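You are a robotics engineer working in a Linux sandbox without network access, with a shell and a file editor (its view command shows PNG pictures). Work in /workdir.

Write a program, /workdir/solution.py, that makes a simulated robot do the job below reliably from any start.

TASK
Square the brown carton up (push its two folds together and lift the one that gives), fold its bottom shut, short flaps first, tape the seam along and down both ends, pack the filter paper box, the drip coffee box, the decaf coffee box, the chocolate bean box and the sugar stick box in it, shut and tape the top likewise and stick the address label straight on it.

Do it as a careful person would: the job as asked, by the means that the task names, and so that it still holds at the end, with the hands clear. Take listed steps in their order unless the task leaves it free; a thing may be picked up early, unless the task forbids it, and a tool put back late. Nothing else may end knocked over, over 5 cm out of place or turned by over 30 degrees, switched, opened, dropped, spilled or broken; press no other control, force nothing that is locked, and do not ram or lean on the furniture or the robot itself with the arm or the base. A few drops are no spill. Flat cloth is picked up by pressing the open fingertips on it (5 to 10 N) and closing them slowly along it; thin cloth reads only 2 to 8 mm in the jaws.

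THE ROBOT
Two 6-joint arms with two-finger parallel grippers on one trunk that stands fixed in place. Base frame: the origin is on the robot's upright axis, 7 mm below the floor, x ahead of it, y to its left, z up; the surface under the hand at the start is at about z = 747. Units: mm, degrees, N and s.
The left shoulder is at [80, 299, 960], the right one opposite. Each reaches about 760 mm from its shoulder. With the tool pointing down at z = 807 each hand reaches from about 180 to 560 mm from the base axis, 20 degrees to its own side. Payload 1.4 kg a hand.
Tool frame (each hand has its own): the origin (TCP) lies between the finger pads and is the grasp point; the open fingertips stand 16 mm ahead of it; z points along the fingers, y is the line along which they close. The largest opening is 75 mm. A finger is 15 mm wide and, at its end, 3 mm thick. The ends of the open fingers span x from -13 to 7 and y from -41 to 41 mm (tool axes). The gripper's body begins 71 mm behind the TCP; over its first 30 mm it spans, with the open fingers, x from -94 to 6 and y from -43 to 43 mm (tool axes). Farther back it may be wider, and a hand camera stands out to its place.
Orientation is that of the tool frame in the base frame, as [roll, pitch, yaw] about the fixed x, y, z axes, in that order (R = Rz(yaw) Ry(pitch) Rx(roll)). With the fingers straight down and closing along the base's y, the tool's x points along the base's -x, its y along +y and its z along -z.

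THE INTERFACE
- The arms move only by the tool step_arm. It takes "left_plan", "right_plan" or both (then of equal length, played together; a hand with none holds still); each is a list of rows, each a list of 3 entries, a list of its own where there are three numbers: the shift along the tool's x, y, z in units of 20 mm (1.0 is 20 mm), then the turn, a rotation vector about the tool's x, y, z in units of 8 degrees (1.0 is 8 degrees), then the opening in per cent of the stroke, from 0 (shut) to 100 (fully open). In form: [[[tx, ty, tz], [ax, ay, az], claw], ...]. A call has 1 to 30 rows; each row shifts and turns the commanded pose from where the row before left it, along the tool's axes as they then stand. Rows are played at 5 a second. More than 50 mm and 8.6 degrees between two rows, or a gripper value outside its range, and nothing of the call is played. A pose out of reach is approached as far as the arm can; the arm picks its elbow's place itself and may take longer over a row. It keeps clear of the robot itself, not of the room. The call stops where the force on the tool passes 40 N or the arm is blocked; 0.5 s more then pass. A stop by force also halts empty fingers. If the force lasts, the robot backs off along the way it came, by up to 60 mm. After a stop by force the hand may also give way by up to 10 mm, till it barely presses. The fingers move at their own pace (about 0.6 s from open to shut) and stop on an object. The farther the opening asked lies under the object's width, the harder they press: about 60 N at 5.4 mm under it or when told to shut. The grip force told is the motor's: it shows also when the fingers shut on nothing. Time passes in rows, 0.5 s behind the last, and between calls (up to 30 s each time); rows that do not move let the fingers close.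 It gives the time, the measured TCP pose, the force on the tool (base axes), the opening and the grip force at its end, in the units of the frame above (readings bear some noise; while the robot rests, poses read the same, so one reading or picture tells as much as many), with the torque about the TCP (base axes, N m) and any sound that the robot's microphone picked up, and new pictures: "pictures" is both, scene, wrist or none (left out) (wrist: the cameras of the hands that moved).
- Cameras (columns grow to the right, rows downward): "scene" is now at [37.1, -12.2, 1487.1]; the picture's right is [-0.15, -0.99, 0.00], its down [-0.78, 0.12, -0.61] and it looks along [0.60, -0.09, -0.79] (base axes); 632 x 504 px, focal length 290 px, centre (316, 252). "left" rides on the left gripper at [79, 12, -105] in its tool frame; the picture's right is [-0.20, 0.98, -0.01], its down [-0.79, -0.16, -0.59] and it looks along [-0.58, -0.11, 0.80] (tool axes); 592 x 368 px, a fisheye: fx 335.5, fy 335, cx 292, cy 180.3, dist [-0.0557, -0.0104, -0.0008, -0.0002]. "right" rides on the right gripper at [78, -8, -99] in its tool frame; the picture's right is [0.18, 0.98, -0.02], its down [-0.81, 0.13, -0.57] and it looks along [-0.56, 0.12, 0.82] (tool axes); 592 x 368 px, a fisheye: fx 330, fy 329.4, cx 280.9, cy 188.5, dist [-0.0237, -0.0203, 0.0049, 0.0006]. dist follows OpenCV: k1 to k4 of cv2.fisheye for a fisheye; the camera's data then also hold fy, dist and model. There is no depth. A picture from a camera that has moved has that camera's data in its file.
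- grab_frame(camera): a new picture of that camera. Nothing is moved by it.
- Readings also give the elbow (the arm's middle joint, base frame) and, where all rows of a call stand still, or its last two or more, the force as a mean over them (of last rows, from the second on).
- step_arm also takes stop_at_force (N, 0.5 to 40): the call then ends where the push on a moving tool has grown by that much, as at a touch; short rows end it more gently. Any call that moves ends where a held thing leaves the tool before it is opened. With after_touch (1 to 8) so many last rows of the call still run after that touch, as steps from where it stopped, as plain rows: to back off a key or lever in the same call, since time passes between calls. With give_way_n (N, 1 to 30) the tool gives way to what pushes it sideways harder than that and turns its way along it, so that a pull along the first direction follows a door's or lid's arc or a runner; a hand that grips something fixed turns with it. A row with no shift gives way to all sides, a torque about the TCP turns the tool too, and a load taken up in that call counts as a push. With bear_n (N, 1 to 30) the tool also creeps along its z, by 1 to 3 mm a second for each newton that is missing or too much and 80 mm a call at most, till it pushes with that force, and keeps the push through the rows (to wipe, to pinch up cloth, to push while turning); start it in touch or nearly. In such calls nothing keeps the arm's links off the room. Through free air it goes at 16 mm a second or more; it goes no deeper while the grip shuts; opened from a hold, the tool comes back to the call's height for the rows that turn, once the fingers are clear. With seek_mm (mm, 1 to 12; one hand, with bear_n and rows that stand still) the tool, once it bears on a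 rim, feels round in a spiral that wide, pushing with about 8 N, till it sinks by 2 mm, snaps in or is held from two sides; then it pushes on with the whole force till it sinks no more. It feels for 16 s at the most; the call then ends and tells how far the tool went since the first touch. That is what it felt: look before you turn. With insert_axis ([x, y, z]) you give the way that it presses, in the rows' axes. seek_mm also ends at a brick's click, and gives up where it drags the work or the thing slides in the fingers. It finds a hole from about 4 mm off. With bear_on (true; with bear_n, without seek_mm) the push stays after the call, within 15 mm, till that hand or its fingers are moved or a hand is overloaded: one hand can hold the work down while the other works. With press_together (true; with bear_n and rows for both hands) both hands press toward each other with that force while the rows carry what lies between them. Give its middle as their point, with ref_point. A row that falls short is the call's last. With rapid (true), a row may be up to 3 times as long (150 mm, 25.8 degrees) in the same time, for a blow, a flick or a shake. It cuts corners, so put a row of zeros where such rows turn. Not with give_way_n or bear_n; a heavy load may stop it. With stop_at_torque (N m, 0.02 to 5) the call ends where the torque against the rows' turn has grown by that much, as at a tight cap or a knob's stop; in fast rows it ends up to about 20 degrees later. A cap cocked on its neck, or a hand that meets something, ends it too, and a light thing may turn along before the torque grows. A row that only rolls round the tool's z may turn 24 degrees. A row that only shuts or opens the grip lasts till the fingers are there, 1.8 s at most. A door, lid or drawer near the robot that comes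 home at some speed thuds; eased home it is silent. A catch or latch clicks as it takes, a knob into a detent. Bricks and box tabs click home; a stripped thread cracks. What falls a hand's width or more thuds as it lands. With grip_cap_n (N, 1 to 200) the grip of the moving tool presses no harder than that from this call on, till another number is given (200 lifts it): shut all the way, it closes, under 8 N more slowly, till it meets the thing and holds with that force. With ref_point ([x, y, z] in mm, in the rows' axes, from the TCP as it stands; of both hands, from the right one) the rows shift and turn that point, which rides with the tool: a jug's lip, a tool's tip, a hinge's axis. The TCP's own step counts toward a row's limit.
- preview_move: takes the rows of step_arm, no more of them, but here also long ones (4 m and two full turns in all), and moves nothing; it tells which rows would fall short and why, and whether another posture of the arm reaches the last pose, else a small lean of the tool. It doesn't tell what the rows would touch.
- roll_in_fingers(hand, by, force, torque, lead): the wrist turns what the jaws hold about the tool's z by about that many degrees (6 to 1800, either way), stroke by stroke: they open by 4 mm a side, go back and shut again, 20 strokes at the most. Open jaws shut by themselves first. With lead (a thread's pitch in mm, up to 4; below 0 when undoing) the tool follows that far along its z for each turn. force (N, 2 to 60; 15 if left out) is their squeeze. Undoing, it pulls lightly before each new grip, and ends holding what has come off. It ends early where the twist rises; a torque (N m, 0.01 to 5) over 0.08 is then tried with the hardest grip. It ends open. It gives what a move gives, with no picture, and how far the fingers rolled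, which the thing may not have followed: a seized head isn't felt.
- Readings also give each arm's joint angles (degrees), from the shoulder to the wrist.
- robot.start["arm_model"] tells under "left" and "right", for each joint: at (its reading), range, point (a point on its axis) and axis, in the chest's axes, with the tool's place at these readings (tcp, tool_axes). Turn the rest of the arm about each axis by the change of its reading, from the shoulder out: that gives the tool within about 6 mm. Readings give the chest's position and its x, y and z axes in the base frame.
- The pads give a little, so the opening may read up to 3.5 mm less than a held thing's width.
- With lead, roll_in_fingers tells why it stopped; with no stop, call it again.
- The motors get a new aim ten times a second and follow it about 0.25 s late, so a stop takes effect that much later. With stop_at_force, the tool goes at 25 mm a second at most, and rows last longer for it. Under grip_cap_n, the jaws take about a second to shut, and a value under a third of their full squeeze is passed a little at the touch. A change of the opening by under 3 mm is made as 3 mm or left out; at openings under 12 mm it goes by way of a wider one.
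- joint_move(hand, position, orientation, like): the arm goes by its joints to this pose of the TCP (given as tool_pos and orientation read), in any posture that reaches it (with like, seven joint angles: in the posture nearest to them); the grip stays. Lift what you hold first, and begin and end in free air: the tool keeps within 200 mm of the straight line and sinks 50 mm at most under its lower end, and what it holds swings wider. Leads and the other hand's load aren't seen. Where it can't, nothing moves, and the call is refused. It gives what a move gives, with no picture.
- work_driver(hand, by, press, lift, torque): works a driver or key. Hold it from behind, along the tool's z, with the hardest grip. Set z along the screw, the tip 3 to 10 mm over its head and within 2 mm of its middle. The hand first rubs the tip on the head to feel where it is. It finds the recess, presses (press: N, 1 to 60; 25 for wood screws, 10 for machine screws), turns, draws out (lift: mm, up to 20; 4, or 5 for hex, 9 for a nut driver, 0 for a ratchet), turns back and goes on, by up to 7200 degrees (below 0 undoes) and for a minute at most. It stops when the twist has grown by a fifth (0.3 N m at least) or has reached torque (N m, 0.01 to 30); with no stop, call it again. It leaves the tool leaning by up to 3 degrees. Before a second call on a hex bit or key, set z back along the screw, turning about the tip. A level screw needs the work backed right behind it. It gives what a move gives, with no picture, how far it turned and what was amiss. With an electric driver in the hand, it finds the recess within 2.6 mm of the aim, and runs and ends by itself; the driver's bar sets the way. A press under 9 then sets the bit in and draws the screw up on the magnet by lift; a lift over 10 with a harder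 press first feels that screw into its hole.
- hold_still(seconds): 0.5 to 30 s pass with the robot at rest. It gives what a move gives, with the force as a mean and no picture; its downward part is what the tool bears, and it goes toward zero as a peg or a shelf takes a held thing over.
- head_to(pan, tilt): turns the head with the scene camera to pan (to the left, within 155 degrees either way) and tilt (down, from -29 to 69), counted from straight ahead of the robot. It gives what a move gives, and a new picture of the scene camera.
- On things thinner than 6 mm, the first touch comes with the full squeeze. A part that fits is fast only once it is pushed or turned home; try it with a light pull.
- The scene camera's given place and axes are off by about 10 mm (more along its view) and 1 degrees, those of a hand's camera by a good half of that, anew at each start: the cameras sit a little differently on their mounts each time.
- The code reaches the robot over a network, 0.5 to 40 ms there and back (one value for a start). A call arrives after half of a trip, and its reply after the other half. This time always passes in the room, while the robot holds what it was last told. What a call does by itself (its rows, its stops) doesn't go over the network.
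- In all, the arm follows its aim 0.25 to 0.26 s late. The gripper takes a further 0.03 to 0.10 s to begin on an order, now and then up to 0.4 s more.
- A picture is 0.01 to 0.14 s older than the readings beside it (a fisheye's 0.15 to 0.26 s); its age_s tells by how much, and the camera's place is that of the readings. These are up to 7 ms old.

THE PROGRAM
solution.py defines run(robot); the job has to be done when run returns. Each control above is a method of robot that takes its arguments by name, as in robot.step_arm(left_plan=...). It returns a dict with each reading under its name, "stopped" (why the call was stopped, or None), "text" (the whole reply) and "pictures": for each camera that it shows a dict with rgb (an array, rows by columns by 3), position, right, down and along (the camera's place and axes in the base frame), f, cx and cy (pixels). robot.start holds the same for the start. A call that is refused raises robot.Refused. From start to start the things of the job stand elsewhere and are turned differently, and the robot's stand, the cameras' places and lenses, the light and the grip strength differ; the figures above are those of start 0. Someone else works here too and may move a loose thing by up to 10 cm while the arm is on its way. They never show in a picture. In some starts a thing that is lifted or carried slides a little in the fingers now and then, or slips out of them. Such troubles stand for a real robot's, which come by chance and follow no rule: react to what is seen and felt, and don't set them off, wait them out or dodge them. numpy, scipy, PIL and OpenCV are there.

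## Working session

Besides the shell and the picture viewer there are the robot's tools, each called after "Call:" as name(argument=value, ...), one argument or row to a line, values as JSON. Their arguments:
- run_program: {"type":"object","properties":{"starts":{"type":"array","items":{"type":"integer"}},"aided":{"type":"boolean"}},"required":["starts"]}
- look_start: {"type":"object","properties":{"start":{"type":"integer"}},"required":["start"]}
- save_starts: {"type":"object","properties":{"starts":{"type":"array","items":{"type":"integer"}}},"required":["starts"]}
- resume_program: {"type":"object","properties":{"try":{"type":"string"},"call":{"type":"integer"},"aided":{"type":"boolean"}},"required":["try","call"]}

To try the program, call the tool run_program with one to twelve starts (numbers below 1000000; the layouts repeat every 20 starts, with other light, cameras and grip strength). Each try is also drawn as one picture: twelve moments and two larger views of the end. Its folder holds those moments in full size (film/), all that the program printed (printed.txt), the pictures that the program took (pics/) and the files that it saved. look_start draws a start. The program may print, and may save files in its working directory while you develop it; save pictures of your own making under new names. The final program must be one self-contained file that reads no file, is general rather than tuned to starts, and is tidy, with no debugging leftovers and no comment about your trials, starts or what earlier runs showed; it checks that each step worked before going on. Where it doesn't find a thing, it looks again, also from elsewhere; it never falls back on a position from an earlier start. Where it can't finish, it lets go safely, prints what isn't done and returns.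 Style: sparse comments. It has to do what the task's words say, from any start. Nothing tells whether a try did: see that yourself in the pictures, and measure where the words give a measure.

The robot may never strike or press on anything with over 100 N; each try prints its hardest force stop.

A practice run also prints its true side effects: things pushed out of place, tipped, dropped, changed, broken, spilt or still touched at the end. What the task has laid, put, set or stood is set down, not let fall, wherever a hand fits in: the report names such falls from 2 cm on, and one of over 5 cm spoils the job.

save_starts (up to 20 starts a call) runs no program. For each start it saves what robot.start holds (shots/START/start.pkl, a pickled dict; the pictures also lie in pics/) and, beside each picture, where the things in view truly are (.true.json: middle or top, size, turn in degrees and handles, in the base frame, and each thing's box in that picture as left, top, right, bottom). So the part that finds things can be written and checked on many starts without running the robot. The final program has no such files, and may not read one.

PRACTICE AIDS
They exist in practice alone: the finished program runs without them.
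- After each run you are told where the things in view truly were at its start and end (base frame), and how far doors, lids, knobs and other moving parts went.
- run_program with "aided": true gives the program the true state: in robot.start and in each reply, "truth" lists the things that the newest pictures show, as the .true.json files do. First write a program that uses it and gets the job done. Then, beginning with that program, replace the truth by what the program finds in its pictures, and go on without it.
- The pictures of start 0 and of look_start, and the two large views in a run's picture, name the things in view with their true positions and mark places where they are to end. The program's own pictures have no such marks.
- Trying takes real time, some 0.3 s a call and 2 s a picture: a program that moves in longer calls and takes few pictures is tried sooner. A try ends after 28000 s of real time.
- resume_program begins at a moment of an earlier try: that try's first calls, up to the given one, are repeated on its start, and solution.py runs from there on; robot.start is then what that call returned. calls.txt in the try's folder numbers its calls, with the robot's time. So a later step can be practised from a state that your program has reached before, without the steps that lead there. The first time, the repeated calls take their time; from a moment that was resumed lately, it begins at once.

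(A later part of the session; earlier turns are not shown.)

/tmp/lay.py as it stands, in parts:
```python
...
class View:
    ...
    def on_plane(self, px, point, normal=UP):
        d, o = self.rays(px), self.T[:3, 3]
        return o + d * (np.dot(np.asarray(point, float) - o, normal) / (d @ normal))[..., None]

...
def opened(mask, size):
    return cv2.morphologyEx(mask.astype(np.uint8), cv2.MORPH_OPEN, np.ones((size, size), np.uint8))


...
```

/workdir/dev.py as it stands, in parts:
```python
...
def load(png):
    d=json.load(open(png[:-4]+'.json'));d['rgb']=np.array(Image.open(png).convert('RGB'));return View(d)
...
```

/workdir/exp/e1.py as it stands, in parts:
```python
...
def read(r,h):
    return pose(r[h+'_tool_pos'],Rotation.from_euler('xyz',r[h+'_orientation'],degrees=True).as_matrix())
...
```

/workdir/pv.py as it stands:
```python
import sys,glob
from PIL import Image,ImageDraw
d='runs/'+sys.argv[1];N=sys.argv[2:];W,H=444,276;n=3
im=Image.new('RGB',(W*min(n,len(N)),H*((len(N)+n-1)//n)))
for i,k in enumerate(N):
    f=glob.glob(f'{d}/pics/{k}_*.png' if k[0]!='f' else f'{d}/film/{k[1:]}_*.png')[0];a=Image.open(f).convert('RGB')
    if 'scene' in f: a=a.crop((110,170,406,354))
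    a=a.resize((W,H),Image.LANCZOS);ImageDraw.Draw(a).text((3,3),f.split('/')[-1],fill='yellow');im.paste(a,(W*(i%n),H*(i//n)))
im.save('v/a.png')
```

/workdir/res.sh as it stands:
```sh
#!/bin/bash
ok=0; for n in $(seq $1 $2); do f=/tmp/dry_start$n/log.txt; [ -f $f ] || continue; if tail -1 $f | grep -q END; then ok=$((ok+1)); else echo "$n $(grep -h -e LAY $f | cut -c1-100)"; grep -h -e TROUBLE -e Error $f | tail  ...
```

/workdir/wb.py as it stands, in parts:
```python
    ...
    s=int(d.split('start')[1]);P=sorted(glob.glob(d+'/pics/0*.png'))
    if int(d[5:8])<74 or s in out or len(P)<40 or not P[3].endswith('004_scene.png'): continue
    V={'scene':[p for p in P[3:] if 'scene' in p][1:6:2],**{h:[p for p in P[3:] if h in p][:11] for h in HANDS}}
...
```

Call:
run_program(
  starts=[846,847,848,849,850,851,852,853,854,865],
)

```text
start 846: the program ran to its end; ended at 1653 s after 793 calls; force stops 0; side effects: none; picture: runs/101_start846/film.png
truly, at the start (base frame, mm): brown carton middle [415.0, 77.0, 743.0], turned -81.0 degrees; filter paper box middle [663.0, 354.0, 755.0], turned 68.0 degrees; brown carton inside top [371.0, 70.0, 820.0], turned -81.0 degrees; drip coffee box middle [302.0, 304.0, 761.0], turned 71.0 degrees; decaf coffee box middle [536.0, 329.0, 761.0], turned 80.0 degrees; chocolate bean box middle [607.0, -2.0, 758.0], turned -75.0 degrees; sugar stick box middle [418.0, 398.0, 756.0], turned -88.0 degrees; address label middle [374.0, -393.0, 817.0], turned -118.0 degrees; label feeder middle [403.0, -409.0, 779.0], turned -118.0 degrees; brown carton left bottom flap middle [326.0, 99.0, 750.0], turned to 0.0 degrees (shut 90.0, open 0.0); brown carton left wall middle [410.0, 111.0, 750.0],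 turned to 2.0 degrees (shut 90.0, open 0.0); brown carton front bottom flap middle [327.0, 63.0, 743.0], turned to 0.0 degrees (shut 90.0, open 0.0); red tape gun middle [447.0, -233.0, 770.0], turned -10.0 degrees; brown carton left top flap middle [494.0, 124.0, 750.0], turned to 0.0 degrees (shut 90.0, open 0.0); brown carton front top flap middle [503.0, 90.0, 743.0], turned to 0.0 degrees (shut 90.0, open 0.0); brown carton right bottom flap middle [359.0, -119.0, 746.0], turned to -0.0 degrees (shut 90.0, open 0.0)
truly, at the end (base frame, mm): address label middle [463.0, 103.0, 846.0], turned -2.0 degrees; label feeder middle [403.0, -409.0, 779.0], turned -118.0 degrees; roast sample tin middle [377.0, -723.0, 772.0], turned -91.0 degrees; slate coaster middle [433.0, 709.0, 745.0], turned 44.0 degrees; roast sample tin middle [376.0, -798.0, 772.0], turned -91.0 degrees; riser knob middle [467.0, -720.0, 750.0], turned -91.0 degrees; red tape gun middle [461.0, -233.0, 770.0], turned -9.0 degrees; brown carton left top flap middle [494.0, 182.0, 841.0], turned to 89.9 degrees (shut 90.0, open 0.0)
truly, parts that move: brown carton left bottom flap turns from 90 (shut) to 0 (open) degrees: 0 at the start, 0 to 163.9 on the way, 89.9 at the end; brown carton left wall turns from 90 (shut) to 0 (open) degrees: 2 at the start, 2 to 135 on the way, 91.1 at the end; brown carton front bottom flap turns from 90 (shut) to 0 (open) degrees: 0 at the start, -4.8 to 90.7 on the way, 90.1 at the end; brown carton left top flap turns from 90 (shut) to 0 (open) degrees: 0 at the start, 0 to 110.7 on the way, 89.9 at the end; brown carton front top flap turns from 90 (shut) to 0 (open) degrees: 0 at the start, -0.2 to 90.3 on the way, 90.2 at the end; brown carton right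 bottom flap turns from 90 (shut) to 0 (open) degrees: -0 at the start, -0 to 168.8 on the way, 89.8 at the end; brown carton back bottom flap turns from 90 (shut) to 0 (open) degrees: 0 at the start, -1.4 to 90.9 on the way, 90.1 at the end; brown carton right wall turns from 90 (shut) to 0 (open) degrees: 2 at the start, 2 to 135 on the way, 91.1 at the end
Trouble: stopped in row 1 (left hand): the held thing left the tool; the commanded pose is now the measured one.
Trouble: stopped in row 4 (left hand): the held thing left the tool; the commanded pose is now the measured one.
The carton is packed, taped and labelled.

start 847: the program ran to its end; ended at 1726 s after 830 calls; force stops 0; side effects: none; picture: runs/101_start847/film.png
truly, at the start (base frame, mm): filter paper box middle [532.0, 443.0, 755.0], turned 11.0 degrees; brown carton inside top [494.0, 94.0, 819.0], turned -117.0 degrees; drip coffee box middle [362.0, 181.0, 761.0], turned 91.0 degrees; decaf coffee box middle [548.0, 301.0, 761.0], turned -42.0 degrees; chocolate bean box middle [418.0, 423.0, 758.0], turned -76.0 degrees; sugar stick box middle [717.0, 412.0, 756.0], turned -6.0 degrees; address label middle [416.0, -454.0, 816.0], turned -100.0 degrees; brown carton right bottom flap middle [373.0, -52.0, 745.0], turned to -0.0 degrees (shut 90.0, open 0.0); brown carton back bottom flap middle [386.0, -19.0, 752.0], turned to 0.0 degrees (shut 90.0, open 0.0); brown carton back wall middle [465.0, -60.0, 752.0], turned to 178.0 degrees (shut 90.0, open 0.0); brown carton front bottom flap middle [454.0, 114.0, 743.0], turned to 0.0 degrees (shut 90.0, open 0.0); brown carton back top flap middle [543.0, -101.0, 752.0], turned to 0.0 degrees (shut 90.0,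 open 0.0); brown carton left bottom flap middle [474.0, 143.0, 749.0], turned to 0.0 degrees (shut 90.0, open 0.0); brown carton left wall middle [549.0, 104.0, 749.0], turned to 2.0 degrees (shut 90.0, open 0.0); slate coaster middle [483.0, 689.0, 745.0], turned 25.0 degrees
truly, at the end (base frame, mm): address label middle [462.0, 101.0, 846.0], turned -4.0 degrees; label feeder middle [448.0, -460.0, 778.0], turned -100.0 degrees; slate coaster middle [483.0, 689.0, 745.0], turned 25.0 degrees; roast sample tin middle [479.0, -760.0, 772.0], turned -90.0 degrees
truly, parts that move: brown carton right bottom flap turns from 90 (shut) to 0 (open) degrees: -0 at the start, -0 to 168.8 on the way, 89.7 at the end; brown carton back bottom flap turns from 90 (shut) to 0 (open) degrees: 0 at the start, -1.4 to 90.6 on the way, 90 at the end; brown carton back wall turns from 90 (shut) to 0 (open) degrees: 178 at the start, 45 to 178 on the way, 89.1 at the end; brown carton front bottom flap turns from 90 (shut) to 0 (open) degrees: 0 at the start, -5.2 to 90.6 on the way, 90 at the end; brown carton back top flap turns from 90 (shut) to 0 (open) degrees: 0 at the start, 0 to 90.3 on the way, 90.3 at the end; brown carton left bottom flap turns from 90 (shut) to 0 (open) degrees: 0 at the start, 0 to 164.4 on the way, 89.9 at the end; brown carton left wall turns from 90 (shut) to 0 (open) degrees: 2 at the start, 2 to 109.8 on the way, 90.9 at the end; brown carton left top flap turns from 90 (shut) to 0 (open) degrees: 0 at the start, 0 to 110.7 on the way, 90 at the end
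Trouble: the carton is not where it was.
Trouble: the decaf coffee box is not where it was.
The carton is packed, taped and labelled.

start 848: the program ran to its end; ended at 1666 s after 773 calls; force stops 0; side effects: none; picture: runs/101_start848/film.png
truly, at the start (base frame, mm): filter paper box middle [657.0, -17.0, 760.0], turned 79.0 degrees; brown carton inside top [455.0, 143.0, 825.0], turned -115.0 degrees; drip coffee box middle [442.0, 455.0, 766.0], turned -165.0 degrees; decaf coffee box middle [717.0, 367.0, 766.0], turned -49.0 degrees; chocolate bean box middle [690.0, 193.0, 763.0], turned 107.0 degrees; sugar stick box middle [381.0, 359.0, 761.0], turned 69.0 degrees; address label middle [367.0, -433.0, 821.0], turned -115.0 degrees; label feeder middle [397.0, -447.0, 784.0], turned -115.0 degrees; brown carton left bottom flap middle [434.0, 192.0, 754.0], turned to 0.0 degrees (shut 90.0, open 0.0); brown carton front bottom flap middle [415.0, 161.0, 748.0], turned to 0.0 degrees (shut 90.0, open 0.0); brown carton left wall middle [511.0, 156.0, 754.0], turned to 2.0 degrees (shut 90.0, open 0.0); red tape gun middle [463.0, -267.0, 775.0], turned -16.0 degrees; brown carton back bottom flap middle [353.0, 25.0, 757.0], turned to 0.0 degrees (shut 90.0, open 0.0); brown carton right bottom flap middle [341.0, -8.0, 750.0], turned to -0.0 degrees (shut 90.0, open 0.0); brown carton back wall middle [433.0, -12.0, 757.0], turned to 178.0 degrees (shut 90.0, open 0.0); brown carton left top flap middle [588.0, 120.0, 754.0], turned to 0.0 degrees (shut 90.0, open 0.0)
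truly, at the end (base frame, mm): address label middle [461.0, 98.0, 851.0], turned -3.0 degrees; label feeder middle [397.0, -447.0, 784.0], turned -115.0 degrees; roast sample tin middle [421.0, -752.0, 777.0], turned -92.0 degrees; red tape gun middle [466.0, -266.0, 775.0], turned -14.0 degrees; brown carton left top flap middle [492.0, 176.0, 845.0], turned to 89.9 degrees (shut 90.0, open 0.0)
truly, parts that move: brown carton left bottom flap turns from 90 (shut) to 0 (open) degrees: 0 at the start, 0 to 164.6 on the way, 89.9 at the end; brown carton front bottom flap turns from 90 (shut) to 0 (open) degrees: 0 at the start, -4.8 to 90.6 on the way, 90.1 at the end; brown carton left wall turns from 90 (shut) to 0 (open) degrees: 2 at the start, 2 to 135 on the way, 91.1 at the end; brown carton back bottom flap turns from 90 (shut) to 0 (open) degrees: 0 at the start, -1.6 to 90.7 on the way, 90.1 at the end; brown carton right bottom flap turns from 90 (shut) to 0 (open) degrees: -0 at the start, -0 to 168.5 on the way, 89.8 at the end; brown carton back wall turns from 90 (shut) to 0 (open) degrees: 178 at the start, 45 to 178 on the way, 88.9 at the end; brown carton left top flap turns from 90 (shut) to 0 (open) degrees: 0 at the start, 0 to 109.5 on the way, 89.9 at the end; brown carton right wall turns from 90 (shut) to 0 (open) degrees: 2 at the start, 2 to 135 on the way, 91.1 at the end
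The carton is packed, taped and labelled.

start 849: the program ran to its end; ended at 1686 s after 820 calls; force stops 0; side effects: filter paper box was let fall 2 cm into its place; picture: runs/101_start849/film.png
truly, at the start (base frame, mm): brown carton middle [363.0, 143.0, 737.0], turned -99.0 degrees; filter paper box middle [401.0, 447.0, 749.0], turned -178.0 degrees; brown carton inside top [319.0, 150.0, 814.0], turned -99.0 degrees; drip coffee box middle [313.0, 530.0, 755.0], turned -75.0 degrees; decaf coffee box middle [257.0, 357.0, 755.0], turned -156.0 degrees; chocolate bean box middle [587.0, 394.0, 752.0], turned 56.0 degrees; sugar stick box middle [446.0, 344.0, 750.0], turned -65.0 degrees; address label middle [416.0, -350.0, 810.0], turned -72.0 degrees; brown carton back bottom flap middle [252.0, 9.0, 746.0], turned to 0.0 degrees (shut 90.0, open 0.0); brown carton back wall middle [340.0, -5.0, 746.0], turned to 178.0 degrees (shut 90.0, open 0.0); brown carton front bottom flap middle [276.0, 157.0, 737.0], turned to 0.0 degrees (shut 90.0, open 0.0); brown carton back top flap middle [427.0, -19.0, 746.0], turned to 0.0 degrees (shut 90.0, open 0.0); brown carton left bottom flap middle [285.0, 191.0, 743.0], turned to 0.0 degrees (shut 90.0, open 0.0); brown carton left wall middle [369.0, 178.0, 743.0], turned to 2.0 degrees (shut 90.0, open 0.0); brown carton front top flap middle [451.0, 129.0, 737.0], turned to 0.0 degrees (shut 90.0, open 0.0); brown carton left top flap middle [453.0, 164.0, 743.0], turned to 0.0 degrees (shut 90.0, open 0.0)
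truly, at the end (base frame, mm): address label middle [458.0, 98.0, 840.0], turned -4.0 degrees; roast sample tin middle [405.0, -665.0, 766.0], turned -87.0 degrees; label feeder middle [447.0, -340.0, 773.0], turned -72.0 degrees; roast sample tin middle [409.0, -740.0, 766.0], turned -87.0 degrees; riser knob middle [495.0, -656.0, 744.0], turned -87.0 degrees; brown carton left top flap middle [491.0, 177.0, 834.0], turned to 90.0 degrees (shut 90.0, open 0.0); riser knob middle [498.0, -709.0, 744.0], turned -87.0 degrees; roast sample tin middle [413.0, -815.0, 766.0], turned -87.0 degrees
truly, parts that move: brown carton back bottom flap turns from 90 (shut) to 0 (open) degrees: 0 at the start, -1.4 to 90.6 on the way, 90.1 at the end; brown carton back wall turns from 90 (shut) to 0 (open) degrees: 178 at the start, 45 to 178 on the way, 89 at the end; brown carton front bottom flap turns from 90 (shut) to 0 (open) degrees: 0 at the start, -5.5 to 90.6 on the way, 90.1 at the end; brown carton back top flap turns from 90 (shut) to 0 (open) degrees: 0 at the start, -0.1 to 90.3 on the way, 90.3 at the end; brown carton left bottom flap turns from 90 (shut) to 0 (open) degrees: 0 at the start, 0 to 165.7 on the way, 90 at the end; brown carton left wall turns from 90 (shut) to 0 (open) degrees: 2 at the start, 2 to 108.6 on the way, 92.4 at the end; brown carton front top flap turns from 90 (shut) to 0 (open) degrees: 0 at the start, -0.5 to 90.3 on the way, 90.2 at the end; brown carton left top flap turns from 90 (shut) to 0 (open) degrees: 0 at the start, 0 to 111.8 on the way, 90 at the end
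Trouble: stopped in row 5 (left hand): the held thing left the tool; the commanded pose is now the measured one.
The carton is packed, taped and labelled.

start 850: the program ran to its end; ended at 1562 s after 766 calls; force stops 0; side effects: none; picture: runs/101_start850/film.png
truly, at the start (base frame, mm): brown carton middle [391.0, 27.0, 732.0], turned -94.0 degrees; filter paper box middle [277.0, 240.0, 745.0], turned 21.0 degrees; brown carton inside top [347.0, 30.0, 809.0], turned -94.0 degrees; drip coffee box middle [318.0, 398.0, 751.0], turned 101.0 degrees; decaf coffee box middle [520.0, 273.0, 751.0], turned -7.0 degrees; chocolate bean box middle [475.0, 165.0, 748.0], turned -22.0 degrees; sugar stick box middle [514.0, 363.0, 746.0], turned 55.0 degrees; address label middle [320.0, -512.0, 806.0], turned -88.0 degrees; brown carton back bottom flap middle [291.0, -116.0, 742.0], turned to 0.0 degrees (shut 90.0, open 0.0); brown carton front bottom flap middle [303.0, 34.0, 732.0], turned to 0.0 degrees (shut 90.0, open 0.0); brown carton left bottom flap middle [309.0, 68.0, 739.0], turned to 0.0 degrees (shut 90.0, open 0.0); brown carton back wall middle [380.0, -123.0, 742.0], turned to 178.0 degrees (shut 90.0, open 0.0); brown carton left wall middle [394.0, 62.0, 739.0], turned to 2.0 degrees (shut 90.0, open 0.0); brown carton back top flap middle [469.0, -129.0, 742.0], turned to 0.0 degrees (shut 90.0, open 0.0); brown carton front top flap middle [480.0, 20.0, 732.0], turned to 0.0 degrees (shut 90.0, open 0.0); brown carton left top flap middle [479.0, 55.0, 739.0], turned to 0.0 degrees (shut 90.0, open 0.0)
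truly, at the end (base frame, mm): address label middle [460.0, 98.0, 836.0], turned -5.0 degrees; label feeder middle [353.0, -510.0, 768.0], turned -88.0 degrees; slate coaster middle [395.0, 657.0, 735.0], turned -47.0 degrees; red tape gun middle [381.0, -295.0, 760.0], turned 0.0 degrees; roast sample tin middle [231.0, -794.0, 762.0], turned -96.0 degrees; riser knob middle [321.0, -800.0, 740.0], turned -96.0 degrees; riser post middle [404.0, -816.0, 792.0], turned -96.0 degrees; roast sample tin middle [223.0, -869.0, 762.0], turned -96.0 degrees
truly, parts that move: brown carton back bottom flap turns from 90 (shut) to 0 (open) degrees: 0 at the start, -1.4 to 90.6 on the way, 90.1 at the end; brown carton front bottom flap turns from 90 (shut) to 0 (open) degrees: 0 at the start, -4.6 to 90.6 on the way, 90.1 at the end; brown carton left bottom flap turns from 90 (shut) to 0 (open) degrees: 0 at the start, 0 to 165.4 on the way, 90 at the end; brown carton back wall turns from 90 (shut) to 0 (open) degrees: 178 at the start, 45.7 to 178 on the way, 88.9 at the end; brown carton left wall turns from 90 (shut) to 0 (open) degrees: 2 at the start, 2 to 134.3 on the way, 91.1 at the end; brown carton back top flap turns from 90 (shut) to 0 (open) degrees: 0 at the start, 0 to 90.3 on the way, 90.3 at the end; brown carton front top flap turns from 90 (shut) to 0 (open) degrees: 0 at the start, -0.5 to 90.3 on the way, 90.2 at the end; brown carton left top flap turns from 90 (shut) to 0 (open) degrees: 0 at the start, 0 to 109.4 on the way, 90 at the end
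The carton is packed, taped and labelled.

start 851: the program ran to its end; ended at 1550 s after 773 calls; force stops 0; side effects: none; picture: runs/101_start851/film.png
truly, at the start (base frame, mm): brown carton middle [444.0, 29.0, 741.0], turned -73.0 degrees; filter paper box middle [346.0, 245.0, 753.0], turned -111.0 degrees; brown carton inside top [401.0, 16.0, 817.0], turned -73.0 degrees; drip coffee box middle [657.0, 179.0, 759.0], turned -15.0 degrees; decaf coffee box middle [597.0, 368.0, 759.0], turned -159.0 degrees; chocolate bean box middle [489.0, 391.0, 756.0], turned 97.0 degrees; sugar stick box middle [518.0, 215.0, 754.0], turned 179.0 degrees; address label middle [537.0, -470.0, 814.0], turned -102.0 degrees; brown carton front bottom flap middle [359.0, 2.0, 741.0], turned to 0.0 degrees (shut 90.0, open 0.0); brown carton left bottom flap middle [352.0, 37.0, 747.0], turned to 0.0 degrees (shut 90.0, open 0.0); brown carton back bottom flap middle [403.0, -141.0, 750.0], turned to 0.0 degrees (shut 90.0, open 0.0); slate coaster middle [421.0, 711.0, 743.0], turned -52.0 degrees; brown carton left wall middle [434.0, 62.0, 747.0], turned to 2.0 degrees (shut 90.0, open 0.0); brown carton back wall middle [488.0, -115.0, 750.0], turned to 178.0 degrees (shut 90.0, open 0.0); brown carton left top flap middle [515.0, 87.0, 747.0], turned to 0.0 degrees (shut 90.0, open 0.0); brown carton front top flap middle [529.0, 55.0, 741.0], turned to 0.0 degrees (shut 90.0, open 0.0)
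truly, at the end (base frame, mm): address label middle [465.0, 99.0, 844.0], turned -4.0 degrees; slate coaster middle [421.0, 711.0, 743.0], turned -52.0 degrees; label feeder middle [570.0, -477.0, 776.0], turned -102.0 degrees; roast sample tin middle [396.0, -780.0, 770.0], turned -92.0 degrees; red tape gun middle [497.0, -291.0, 768.0], turned 4.0 degrees
truly, parts that move: brown carton front bottom flap turns from 90 (shut) to 0 (open) degrees: 0 at the start, -4.9 to 90.7 on the way, 90.1 at the end; brown carton left bottom flap turns from 90 (shut) to 0 (open) degrees: 0 at the start, 0 to 165.3 on the way, 89.9 at the end; brown carton back bottom flap turns from 90 (shut) to 0 (open) degrees: 0 at the start, -1.4 to 90.8 on the way, 90.1 at the end; brown carton left wall turns from 90 (shut) to 0 (open) degrees: 2 at the start, 2 to 135 on the way, 90.9 at the end; brown carton back wall turns from 90 (shut) to 0 (open) degrees: 178 at the start, 45 to 178 on the way, 89.1 at the end; brown carton left top flap turns from 90 (shut) to 0 (open) degrees: 0 at the start, 0 to 111.8 on the way, 90 at the end; brown carton front top flap turns from 90 (shut) to 0 (open) degrees: 0 at the start, -0.2 to 90.3 on the way, 90.2 at the end; brown carton back top flap turns from 90 (shut) to 0 (open) degrees: 0 at the start, -0.5 to 90.3 on the way, 90.3 at the end
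The carton is packed, taped and labelled.

start 852: the program ran to its end; ended at 1646 s after 812 calls; force stops 0; side effects: none; picture: runs/101_start852/film.png
truly, at the start (base frame, mm): brown carton middle [280.0, 79.0, 741.0], turned -79.0 degrees; filter paper box middle [360.0, 432.0, 753.0], turned 28.0 degrees; brown carton inside top [236.0, 70.0, 818.0], turned -79.0 degrees; drip coffee box middle [377.0, 313.0, 759.0], turned -94.0 degrees; decaf coffee box middle [478.0, 166.0, 759.0], turned 111.0 degrees; chocolate bean box middle [286.0, 245.0, 756.0], turned -6.0 degrees; sugar stick box middle [580.0, 259.0, 754.0], turned -60.0 degrees; address label middle [305.0, -480.0, 814.0], turned -111.0 degrees; brown carton back wall middle [310.0, -68.0, 750.0], turned to 178.0 degrees (shut 90.0, open 0.0); brown carton back bottom flap middle [223.0, -86.0, 750.0], turned to 0.0 degrees (shut 90.0, open 0.0); brown carton back top flap middle [397.0, -51.0, 750.0], turned to 0.0 degrees (shut 90.0, open 0.0); brown carton front bottom flap middle [193.0, 61.0, 741.0], turned to 0.0 degrees (shut 90.0, open 0.0); brown carton left wall middle [273.0, 113.0, 748.0], turned to 2.0 degrees (shut 90.0, open 0.0); brown carton left bottom flap middle [190.0, 96.0, 748.0], turned to 0.0 degrees (shut 90.0, open 0.0); brown carton front top flap middle [367.0, 96.0, 741.0], turned to 0.0 degrees (shut 90.0, open 0.0); brown carton left top flap middle [356.0, 130.0, 748.0], turned to 0.0 degrees (shut 90.0, open 0.0)
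truly, at the end (base frame, mm): address label middle [461.0, 101.0, 844.0], turned -2.0 degrees; label feeder middle [336.0, -492.0, 777.0], turned -111.0 degrees; red tape gun middle [383.0, -288.0, 768.0], turned -11.0 degrees; slate coaster middle [361.0, 719.0, 743.0], turned -28.0 degrees; roast sample tin middle [292.0, -781.0, 770.0], turned -94.0 degrees; riser knob middle [382.0, -782.0, 748.0], turned -94.0 degrees; brown carton left top flap middle [492.0, 179.0, 839.0], turned to 89.9 degrees (shut 90.0, open 0.0); roast sample tin middle [287.0, -856.0, 770.0], turned -94.0 degrees
truly, parts that move: brown carton back wall turns from 90 (shut) to 0 (open) degrees: 178 at the start, 45 to 178 on the way, 88.8 at the end; brown carton back bottom flap turns from 90 (shut) to 0 (open) degrees: 0 at the start, -1.4 to 90.7 on the way, 90.1 at the end; brown carton back top flap turns from 90 (shut) to 0 (open) degrees: 0 at the start, 0 to 90.3 on the way, 90.3 at the end; brown carton front bottom flap turns from 90 (shut) to 0 (open) degrees: 0 at the start, -4.6 to 90.6 on the way, 90.1 at the end; brown carton left wall turns from 90 (shut) to 0 (open) degrees: 2 at the start, 2 to 110.7 on the way, 91.2 at the end; brown carton left bottom flap turns from 90 (shut) to 0 (open) degrees: 0 at the start, 0 to 165.5 on the way, 89.9 at the end; brown carton front top flap turns from 90 (shut) to 0 (open) degrees: 0 at the start, -0.6 to 90.3 on the way, 90.2 at the end; brown carton left top flap turns from 90 (shut) to 0 (open) degrees: 0 at the start, 0 to 109.7 on the way, 89.9 at the end
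Trouble: the sugar stick box is not where it was.
Trouble: stopped in row 5 (left hand): the held thing left the tool; the commanded pose is now the measured one.
The carton is packed, taped and labelled.

start 853: the program ran to its end; ended at 1494 s after 740 calls; force stops 0; side effects: none; picture: runs/101_start853/film.png
truly, at the start (base frame, mm): brown carton middle [428.0, 175.0, 740.0], turned -72.0 degrees; filter paper box middle [425.0, 499.0, 752.0], turned -152.0 degrees; brown carton inside top [385.0, 161.0, 816.0], turned -72.0 degrees; drip coffee box middle [292.0, 434.0, 758.0], turned -10.0 degrees; decaf coffee box middle [433.0, 380.0, 758.0], turned 36.0 degrees; chocolate bean box middle [568.0, 323.0, 755.0], turned 143.0 degrees; sugar stick box middle [235.0, 265.0, 753.0], turned 68.0 degrees; address label middle [380.0, -372.0, 813.0], turned -72.0 degrees; brown carton back bottom flap middle [390.0, 5.0, 749.0], turned to 0.0 degrees (shut 90.0, open 0.0); brown carton front bottom flap middle [343.0, 148.0, 740.0], turned to 0.0 degrees (shut 90.0, open 0.0); brown carton left bottom flap middle [336.0, 182.0, 746.0], turned to 0.0 degrees (shut 90.0, open 0.0); brown carton back wall middle [474.0, 33.0, 749.0], turned to 178.0 degrees (shut 90.0, open 0.0); brown carton left wall middle [417.0, 208.0, 746.0], turned to 2.0 degrees (shut 90.0, open 0.0); red tape gun middle [466.0, -186.0, 767.0], turned 15.0 degrees; brown carton back top flap middle [559.0, 60.0, 749.0], turned to 0.0 degrees (shut 90.0, open 0.0); brown carton left top flap middle [498.0, 235.0, 746.0], turned to 0.0 degrees (shut 90.0, open 0.0)
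truly, at the end (base frame, mm): brown carton middle [558.0, 98.0, 790.0], turned -96.0 degrees; sugar stick box middle [489.0, 59.0, 800.0], turned 83.0 degrees; address label middle [380.0, -372.0, 813.0], turned -72.0 degrees; label feeder middle [412.0, -362.0, 775.0], turned -72.0 degrees; roast sample tin middle [416.0, -670.0, 769.0], turned -86.0 degrees; roast sample tin middle [421.0, -745.0, 769.0], turned -86.0 degrees; brown carton left wall middle [494.0, 219.0, 790.0], turned to 91.2 degrees (shut 90.0, open 0.0); riser knob middle [506.0, -660.0, 747.0], turned -86.0 degrees; brown carton left top flap middle [489.0, 182.0, 838.0], turned to 88.0 degrees (shut 90.0, open 0.0); red tape gun middle [466.0, -247.0, 767.0], turned 9.0 degrees; slate coaster middle [364.0, 815.0, 742.0], turned -13.0 degrees; brown carton back top flap middle [435.0, 115.0, 865.0], turned to 51.7 degrees (shut 90.0, open 0.0)
truly, parts that move: brown carton back bottom flap turns from 90 (shut) to 0 (open) degrees: 0 at the start, -1.4 to 90.6 on the way, 90 at the end; brown carton front bottom flap turns from 90 (shut) to 0 (open) degrees: 0 at the start, -5 to 90.6 on the way, 90 at the end; brown carton left bottom flap turns from 90 (shut) to 0 (open) degrees: 0 at the start, 0 to 165.5 on the way, 89.7 at the end; brown carton back wall turns from 90 (shut) to 0 (open) degrees: 178 at the start, 45 to 178 on the way, 88.8 at the end; brown carton left wall turns from 90 (shut) to 0 (open) degrees: 2 at the start, 2 to 135 on the way, 91.2 at the end; brown carton back top flap turns from 90 (shut) to 0 (open) degrees: 0 at the start, -0.2 to 90.3 on the way, 51.7 at the end; brown carton left top flap turns from 90 (shut) to 0 (open) degrees: 0 at the start, 0 to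 110.6 on the way, 88 at the end; brown carton front top flap turns from 90 (shut) to 0 (open) degrees: 0 at the start, -0.8 to 90.3 on the way, 51.6 at the end
Trouble: stopped in row 5 (left hand): the held thing left the tool; the commanded pose is now the measured one.
Trouble: the carton is not where it was.
Trouble: the chocolate bean box is not where it was.
Trouble: the sugar stick box does not go down into its place.
Trouble: the tape gun lies where no hand can take it.
Trouble: the tape gun lies where no hand can take it.
Trouble: the tape gun lies where no hand can take it.
Trouble: the tape gun lies where no hand can take it.
Trouble: the tape gun lies where no hand can take it.
Trouble: the tape gun lies where no hand can take it.
Trouble: the tape gun lies where no hand can take it.
Not done: tape the top, stick the label on.

start 854: the program ran to its end; ended at 1694 s after 811 calls; force stops 0; side effects: none; picture: runs/101_start854/film.png
truly, at the start (base frame, mm): filter paper box middle [623.0, 397.0, 746.0], turned -27.0 degrees; brown carton inside top [477.0, 124.0, 811.0], turned -91.0 degrees; drip coffee box middle [528.0, 298.0, 752.0], turned -19.0 degrees; decaf coffee box middle [510.0, 453.0, 752.0], turned -164.0 degrees; chocolate bean box middle [700.0, 188.0, 749.0], turned 25.0 degrees; sugar stick box middle [405.0, 401.0, 747.0], turned 147.0 degrees; address label middle [481.0, -361.0, 807.0], turned -91.0 degrees; brown carton back bottom flap middle [431.0, -25.0, 743.0], turned to 0.0 degrees (shut 90.0, open 0.0); brown carton left bottom flap middle [438.0, 160.0, 741.0], turned to 0.0 degrees (shut 90.0, open 0.0); brown carton front bottom flap middle [433.0, 125.0, 734.0], turned to 0.0 degrees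 (shut 90.0, open 0.0); brown carton back wall middle [519.0, -27.0, 743.0], turned to 178.0 degrees (shut 90.0, open 0.0); brown carton left wall middle [523.0, 158.0, 741.0], turned to 2.0 degrees (shut 90.0, open 0.0); brown carton left top flap middle [608.0, 157.0, 741.0], turned to 0.0 degrees (shut 90.0, open 0.0); brown carton back top flap middle [608.0, -28.0, 743.0], turned to 0.0 degrees (shut 90.0, open 0.0); brown carton front top flap middle [611.0, 122.0, 734.0], turned to 0.0 degrees (shut 90.0, open 0.0); red tape gun middle [553.0, -222.0, 761.0], turned 9.0 degrees
truly, at the end (base frame, mm): address label middle [463.0, 99.0, 837.0], turned -4.0 degrees; label feeder middle [514.0, -362.0, 770.0], turned -91.0 degrees; roast sample tin middle [472.0, -700.0, 763.0], turned -91.0 degrees
truly, parts that move: brown carton back bottom flap turns from 90 (shut) to 0 (open) degrees: 0 at the start, -1.4 to 90.6 on the way, 90.1 at the end; brown carton left bottom flap turns from 90 (shut) to 0 (open) degrees: 0 at the start, 0 to 164.6 on the way, 89.9 at the end; brown carton front bottom flap turns from 90 (shut) to 0 (open) degrees: 0 at the start, -4.5 to 90.6 on the way, 90.1 at the end; brown carton back wall turns from 90 (shut) to 0 (open) degrees: 178 at the start, 45 to 178 on the way, 89 at the end; brown carton left wall turns from 90 (shut) to 0 (open) degrees: 2 at the start, 2 to 135 on the way, 91 at the end; brown carton left top flap turns from 90 (shut) to 0 (open) degrees: 0 at the start, 0 to 109.3 on the way, 90 at the end; brown carton back top flap turns from 90 (shut) to 0 (open) degrees: 0 at the start, -0.6 to 90.3 on the way, 90.3 at the end; brown carton front top flap turns from 90 (shut) to 0 (open) degrees: 0 at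 the start, -0.1 to 90.3 on the way, 90.2 at the end
Trouble: the chocolate bean box is not where it was.
The carton is packed, taped and labelled.

start 865: the program ran to its end; ended at 1714 s after 807 calls; force stops 0; side effects: none; picture: runs/101_start865/film.png
truly, at the start (base frame, mm): brown carton middle [448.0, -3.0, 751.0], turned -103.0 degrees; filter paper box middle [717.0, 216.0, 763.0], turned 69.0 degrees; brown carton inside top [405.0, 7.0, 828.0], turned -103.0 degrees; drip coffee box middle [381.0, 185.0, 769.0], turned -86.0 degrees; decaf coffee box middle [511.0, 231.0, 769.0], turned 34.0 degrees; chocolate bean box middle [672.0, 30.0, 766.0], turned 59.0 degrees; sugar stick box middle [629.0, -82.0, 764.0], turned 164.0 degrees; address label middle [453.0, -534.0, 824.0], turned -120.0 degrees; brown carton back bottom flap middle [329.0, -130.0, 760.0], turned to 0.0 degrees (shut 90.0, open 0.0); brown carton back wall middle [415.0, -149.0, 760.0], turned to 178.0 degrees (shut 90.0, open 0.0); brown carton front bottom flap middle [362.0, 16.0, 751.0], turned to 0.0 degrees (shut 90.0, open 0.0); brown carton left bottom flap middle [373.0, 50.0, 757.0], turned to 0.0 degrees (shut 90.0, open 0.0); brown carton back top flap middle [502.0, -169.0, 760.0], turned to 0.0 degrees (shut 90.0, open 0.0); brown carton left wall middle [456.0, 31.0, 757.0], turned to 2.0 degrees (shut 90.0, open 0.0); brown carton front top flap middle [535.0, -23.0, 751.0], turned to 0.0 degrees (shut 90.0, open 0.0); brown carton left top flap middle [539.0, 12.0, 757.0], turned to 0.0 degrees (shut 90.0, open 0.0)
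truly, at the end (base frame, mm): address label middle [461.0, 96.0, 854.0], turned -5.0 degrees; label feeder middle [481.0, -551.0, 787.0], turned -120.0 degrees; red tape gun middle [485.0, -364.0, 778.0], turned -12.0 degrees; roast sample tin middle [328.0, -820.0, 780.0], turned -97.0 degrees; slate coaster middle [509.0, 678.0, 753.0], turned -33.0 degrees
truly, parts that move: brown carton back bottom flap turns from 90 (shut) to 0 (open) degrees: 0 at the start, -1.4 to 90.8 on the way, 90 at the end; brown carton back wall turns from 90 (shut) to 0 (open) degrees: 178 at the start, 45 to 178 on the way, 88.9 at the end; brown carton front bottom flap turns from 90 (shut) to 0 (open) degrees: 0 at the start, -4.6 to 90.7 on the way, 90 at the end; brown carton left bottom flap turns from 90 (shut) to 0 (open) degrees: 0 at the start, 0 to 163.8 on the way, 89.9 at the end; brown carton back top flap turns from 90 (shut) to 0 (open) degrees: 0 at the start, 0 to 90.3 on the way, 90.3 at the end; brown carton left wall turns from 90 (shut) to 0 (open) degrees: 2 at the start, 2 to 135 on the way, 92.4 at the end; brown carton front top flap turns from 90 (shut) to 0 (open) degrees: 0 at the start, -0.6 to 90.3 on the way, 90.2 at the end; brown carton left top flap turns from 90 (shut) to 0 (open) degrees: 0 at the start, 0 to 111.9 on the way, 90 at the end
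The carton is packed, taped and labelled.
```

View /workdir/runs/101_start853/film.png

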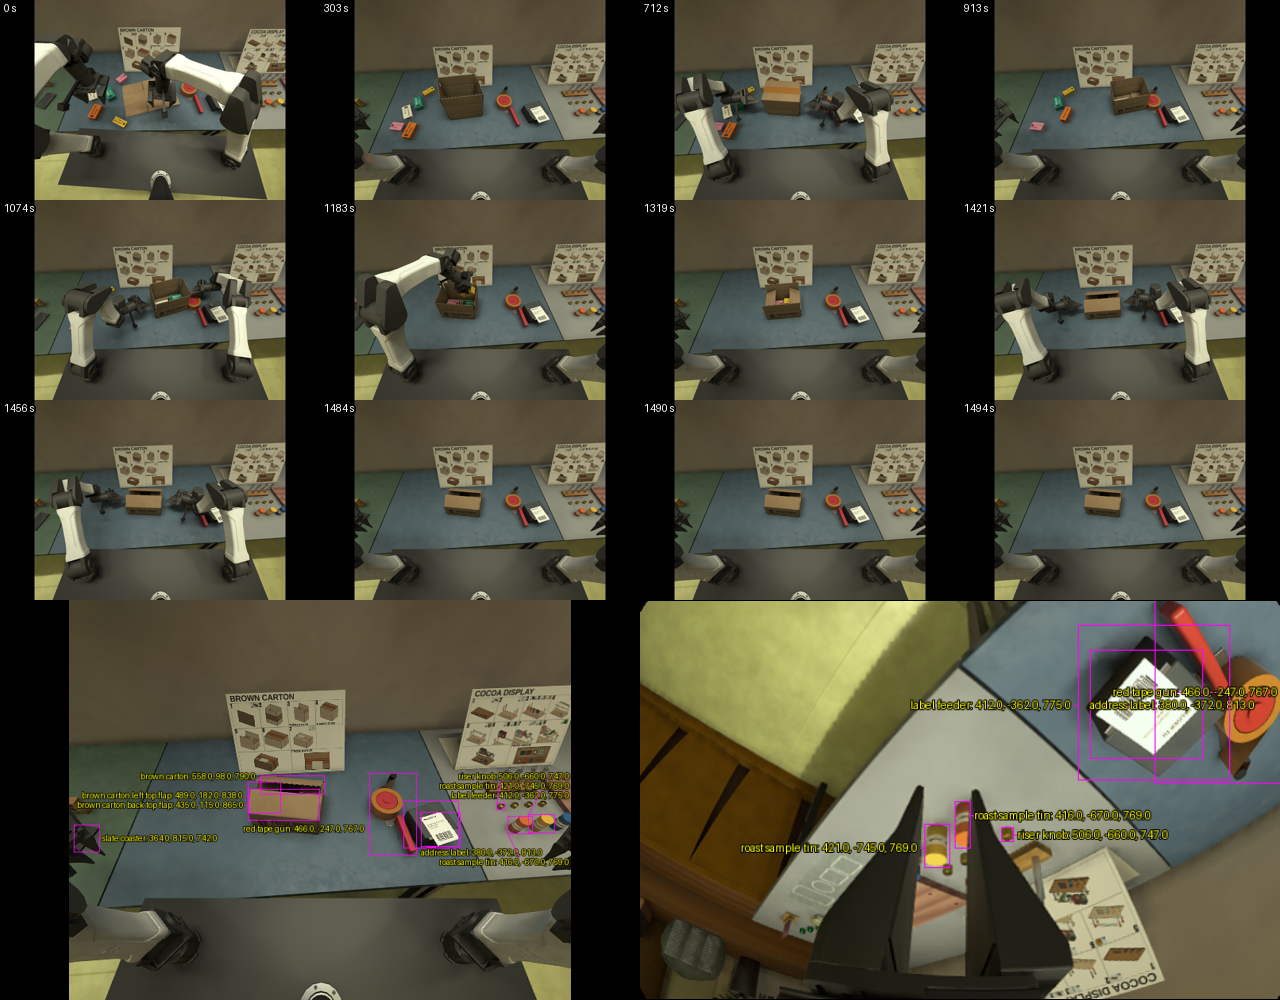

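```bash
cd /workdir && cp solution.py old/solution_101.py; ./res.sh 3200 3329
```

```text
3223 LAY 735 555 228 10 | 540 -118 -13 | 525 -300 -3 | 851 -29 0 | 730 69
TROUBLE the filter paper box does not lie so that it can be packed pack_boxes:2834 pack_box:2569
GAVE UP
3238 LAY 734 312 198 -10 | 407 -173 -13 | 369 -387 4 | 682 76 2 | 667 -53
TROUBLE moved make_room:2804 clear_boxes:2487 <genexpr>:2487 shift_box:2393
flap 0 25 [-8. 15. 50.  0.]
3239 LAY 748 420 133 -2 | 367 -269 0 | 274 -446 21 | 741 -13 -10 | 595 -62
STEP 7 pack the boxes call 188 t 461 02:
ok 37
```

```bash
cd /workdir && cat > /tmp/t6.py <<'EOF'
exec(open('/workdir/dev.py').read())
last=None;out=[]
for f in sorted(glob.glob('runs/101_start853/pics/*_scene.png')):
    v=load(f)
    if abs(v.T[1,2])>0.1: continue
    r=v.rgb.astype(int);m=opened((r[...,0]>2.2*r[...,1])&(r[...,0]>70),5)
    n,l,st,cen=cv2.connectedComponentsWithStats(m)
    P=[v.on_plane(c,(0,0,794)) for c,s in zip(cen[1:],st[1:]) if s[4]>120]
    P=[p for p in P if p[0]>450 and -330<p[1]<-100]
    s=str(P[0][:2].round().astype(int)) if P else '-'
    if s!=last: out.append(f.split('/')[-1][:3]+s)
    last=s
print(*out)
EOF
python3 /tmp/t6.py; ls runs/101_start853/pics | grep png | sed 's/_scene.png//; s/_left.png/l/; s/_right.png/r/' | awk '$1+0>360' | tr '\n' ' '
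```

```text
000[ 486 -165] 008[ 495 -170] 128[ 494 -161] 136[ 495 -170] 174- 188[ 495 -170] 194[ 496 -171] 206[ 495 -170] 209[ 494 -171] 221[ 495 -170] 225[ 486 -171] 238[ 495 -170] 268[ 489 -188] 280[ 495 -170] 296- 387[ 495 -167] 392- 405[ 494 -167] 408[ 506 -159] 420[ 495 -167] 440[ 494 -167] 450[ 495 -167] 457[ 494 -167] 472[ 495 -167] 473[ 494 -167] 486[ 495 -232] 542[ 495 -234] 543[ 494 -234] 561[ 494 -235] 564[ 490 -235] 577[ 496 -235] 599[ 496 -234] 605[ 496 -235] 649- 661[ 496 -235] 664[ 495 -212] 675[ 496 -235] 731- 743[ 496 -235] 750- 762[ 496 -235]
361r 362 371l 372 387 388 389 392 405 408 420 421 424 425 430l 440 445l 450 456 457 462l 472 473 478l 486 493 494 496l 503l 513 518l 526 542 543 548l 555 561 564 577 578 583l 587 588 591l 599 605 606 611l 617 626 627 632l 640 646 649 661 664 675 679 728 731 743 744 747 750 762 763 766 767 768 769 770 771 772 773 774 775 
```

```bash
cd /workdir && sed -i 's/a.crop((110,170,406,354))/a.crop((X,170,X+296,354))/; s/^d=/import os;X=int(os.environ.get("X",110));d=/' pv.py && X=170 python3 pv.py 101_start853 473 486 493 526 542 543 561 564 577 605 617 626
```

```text
(no output)
```

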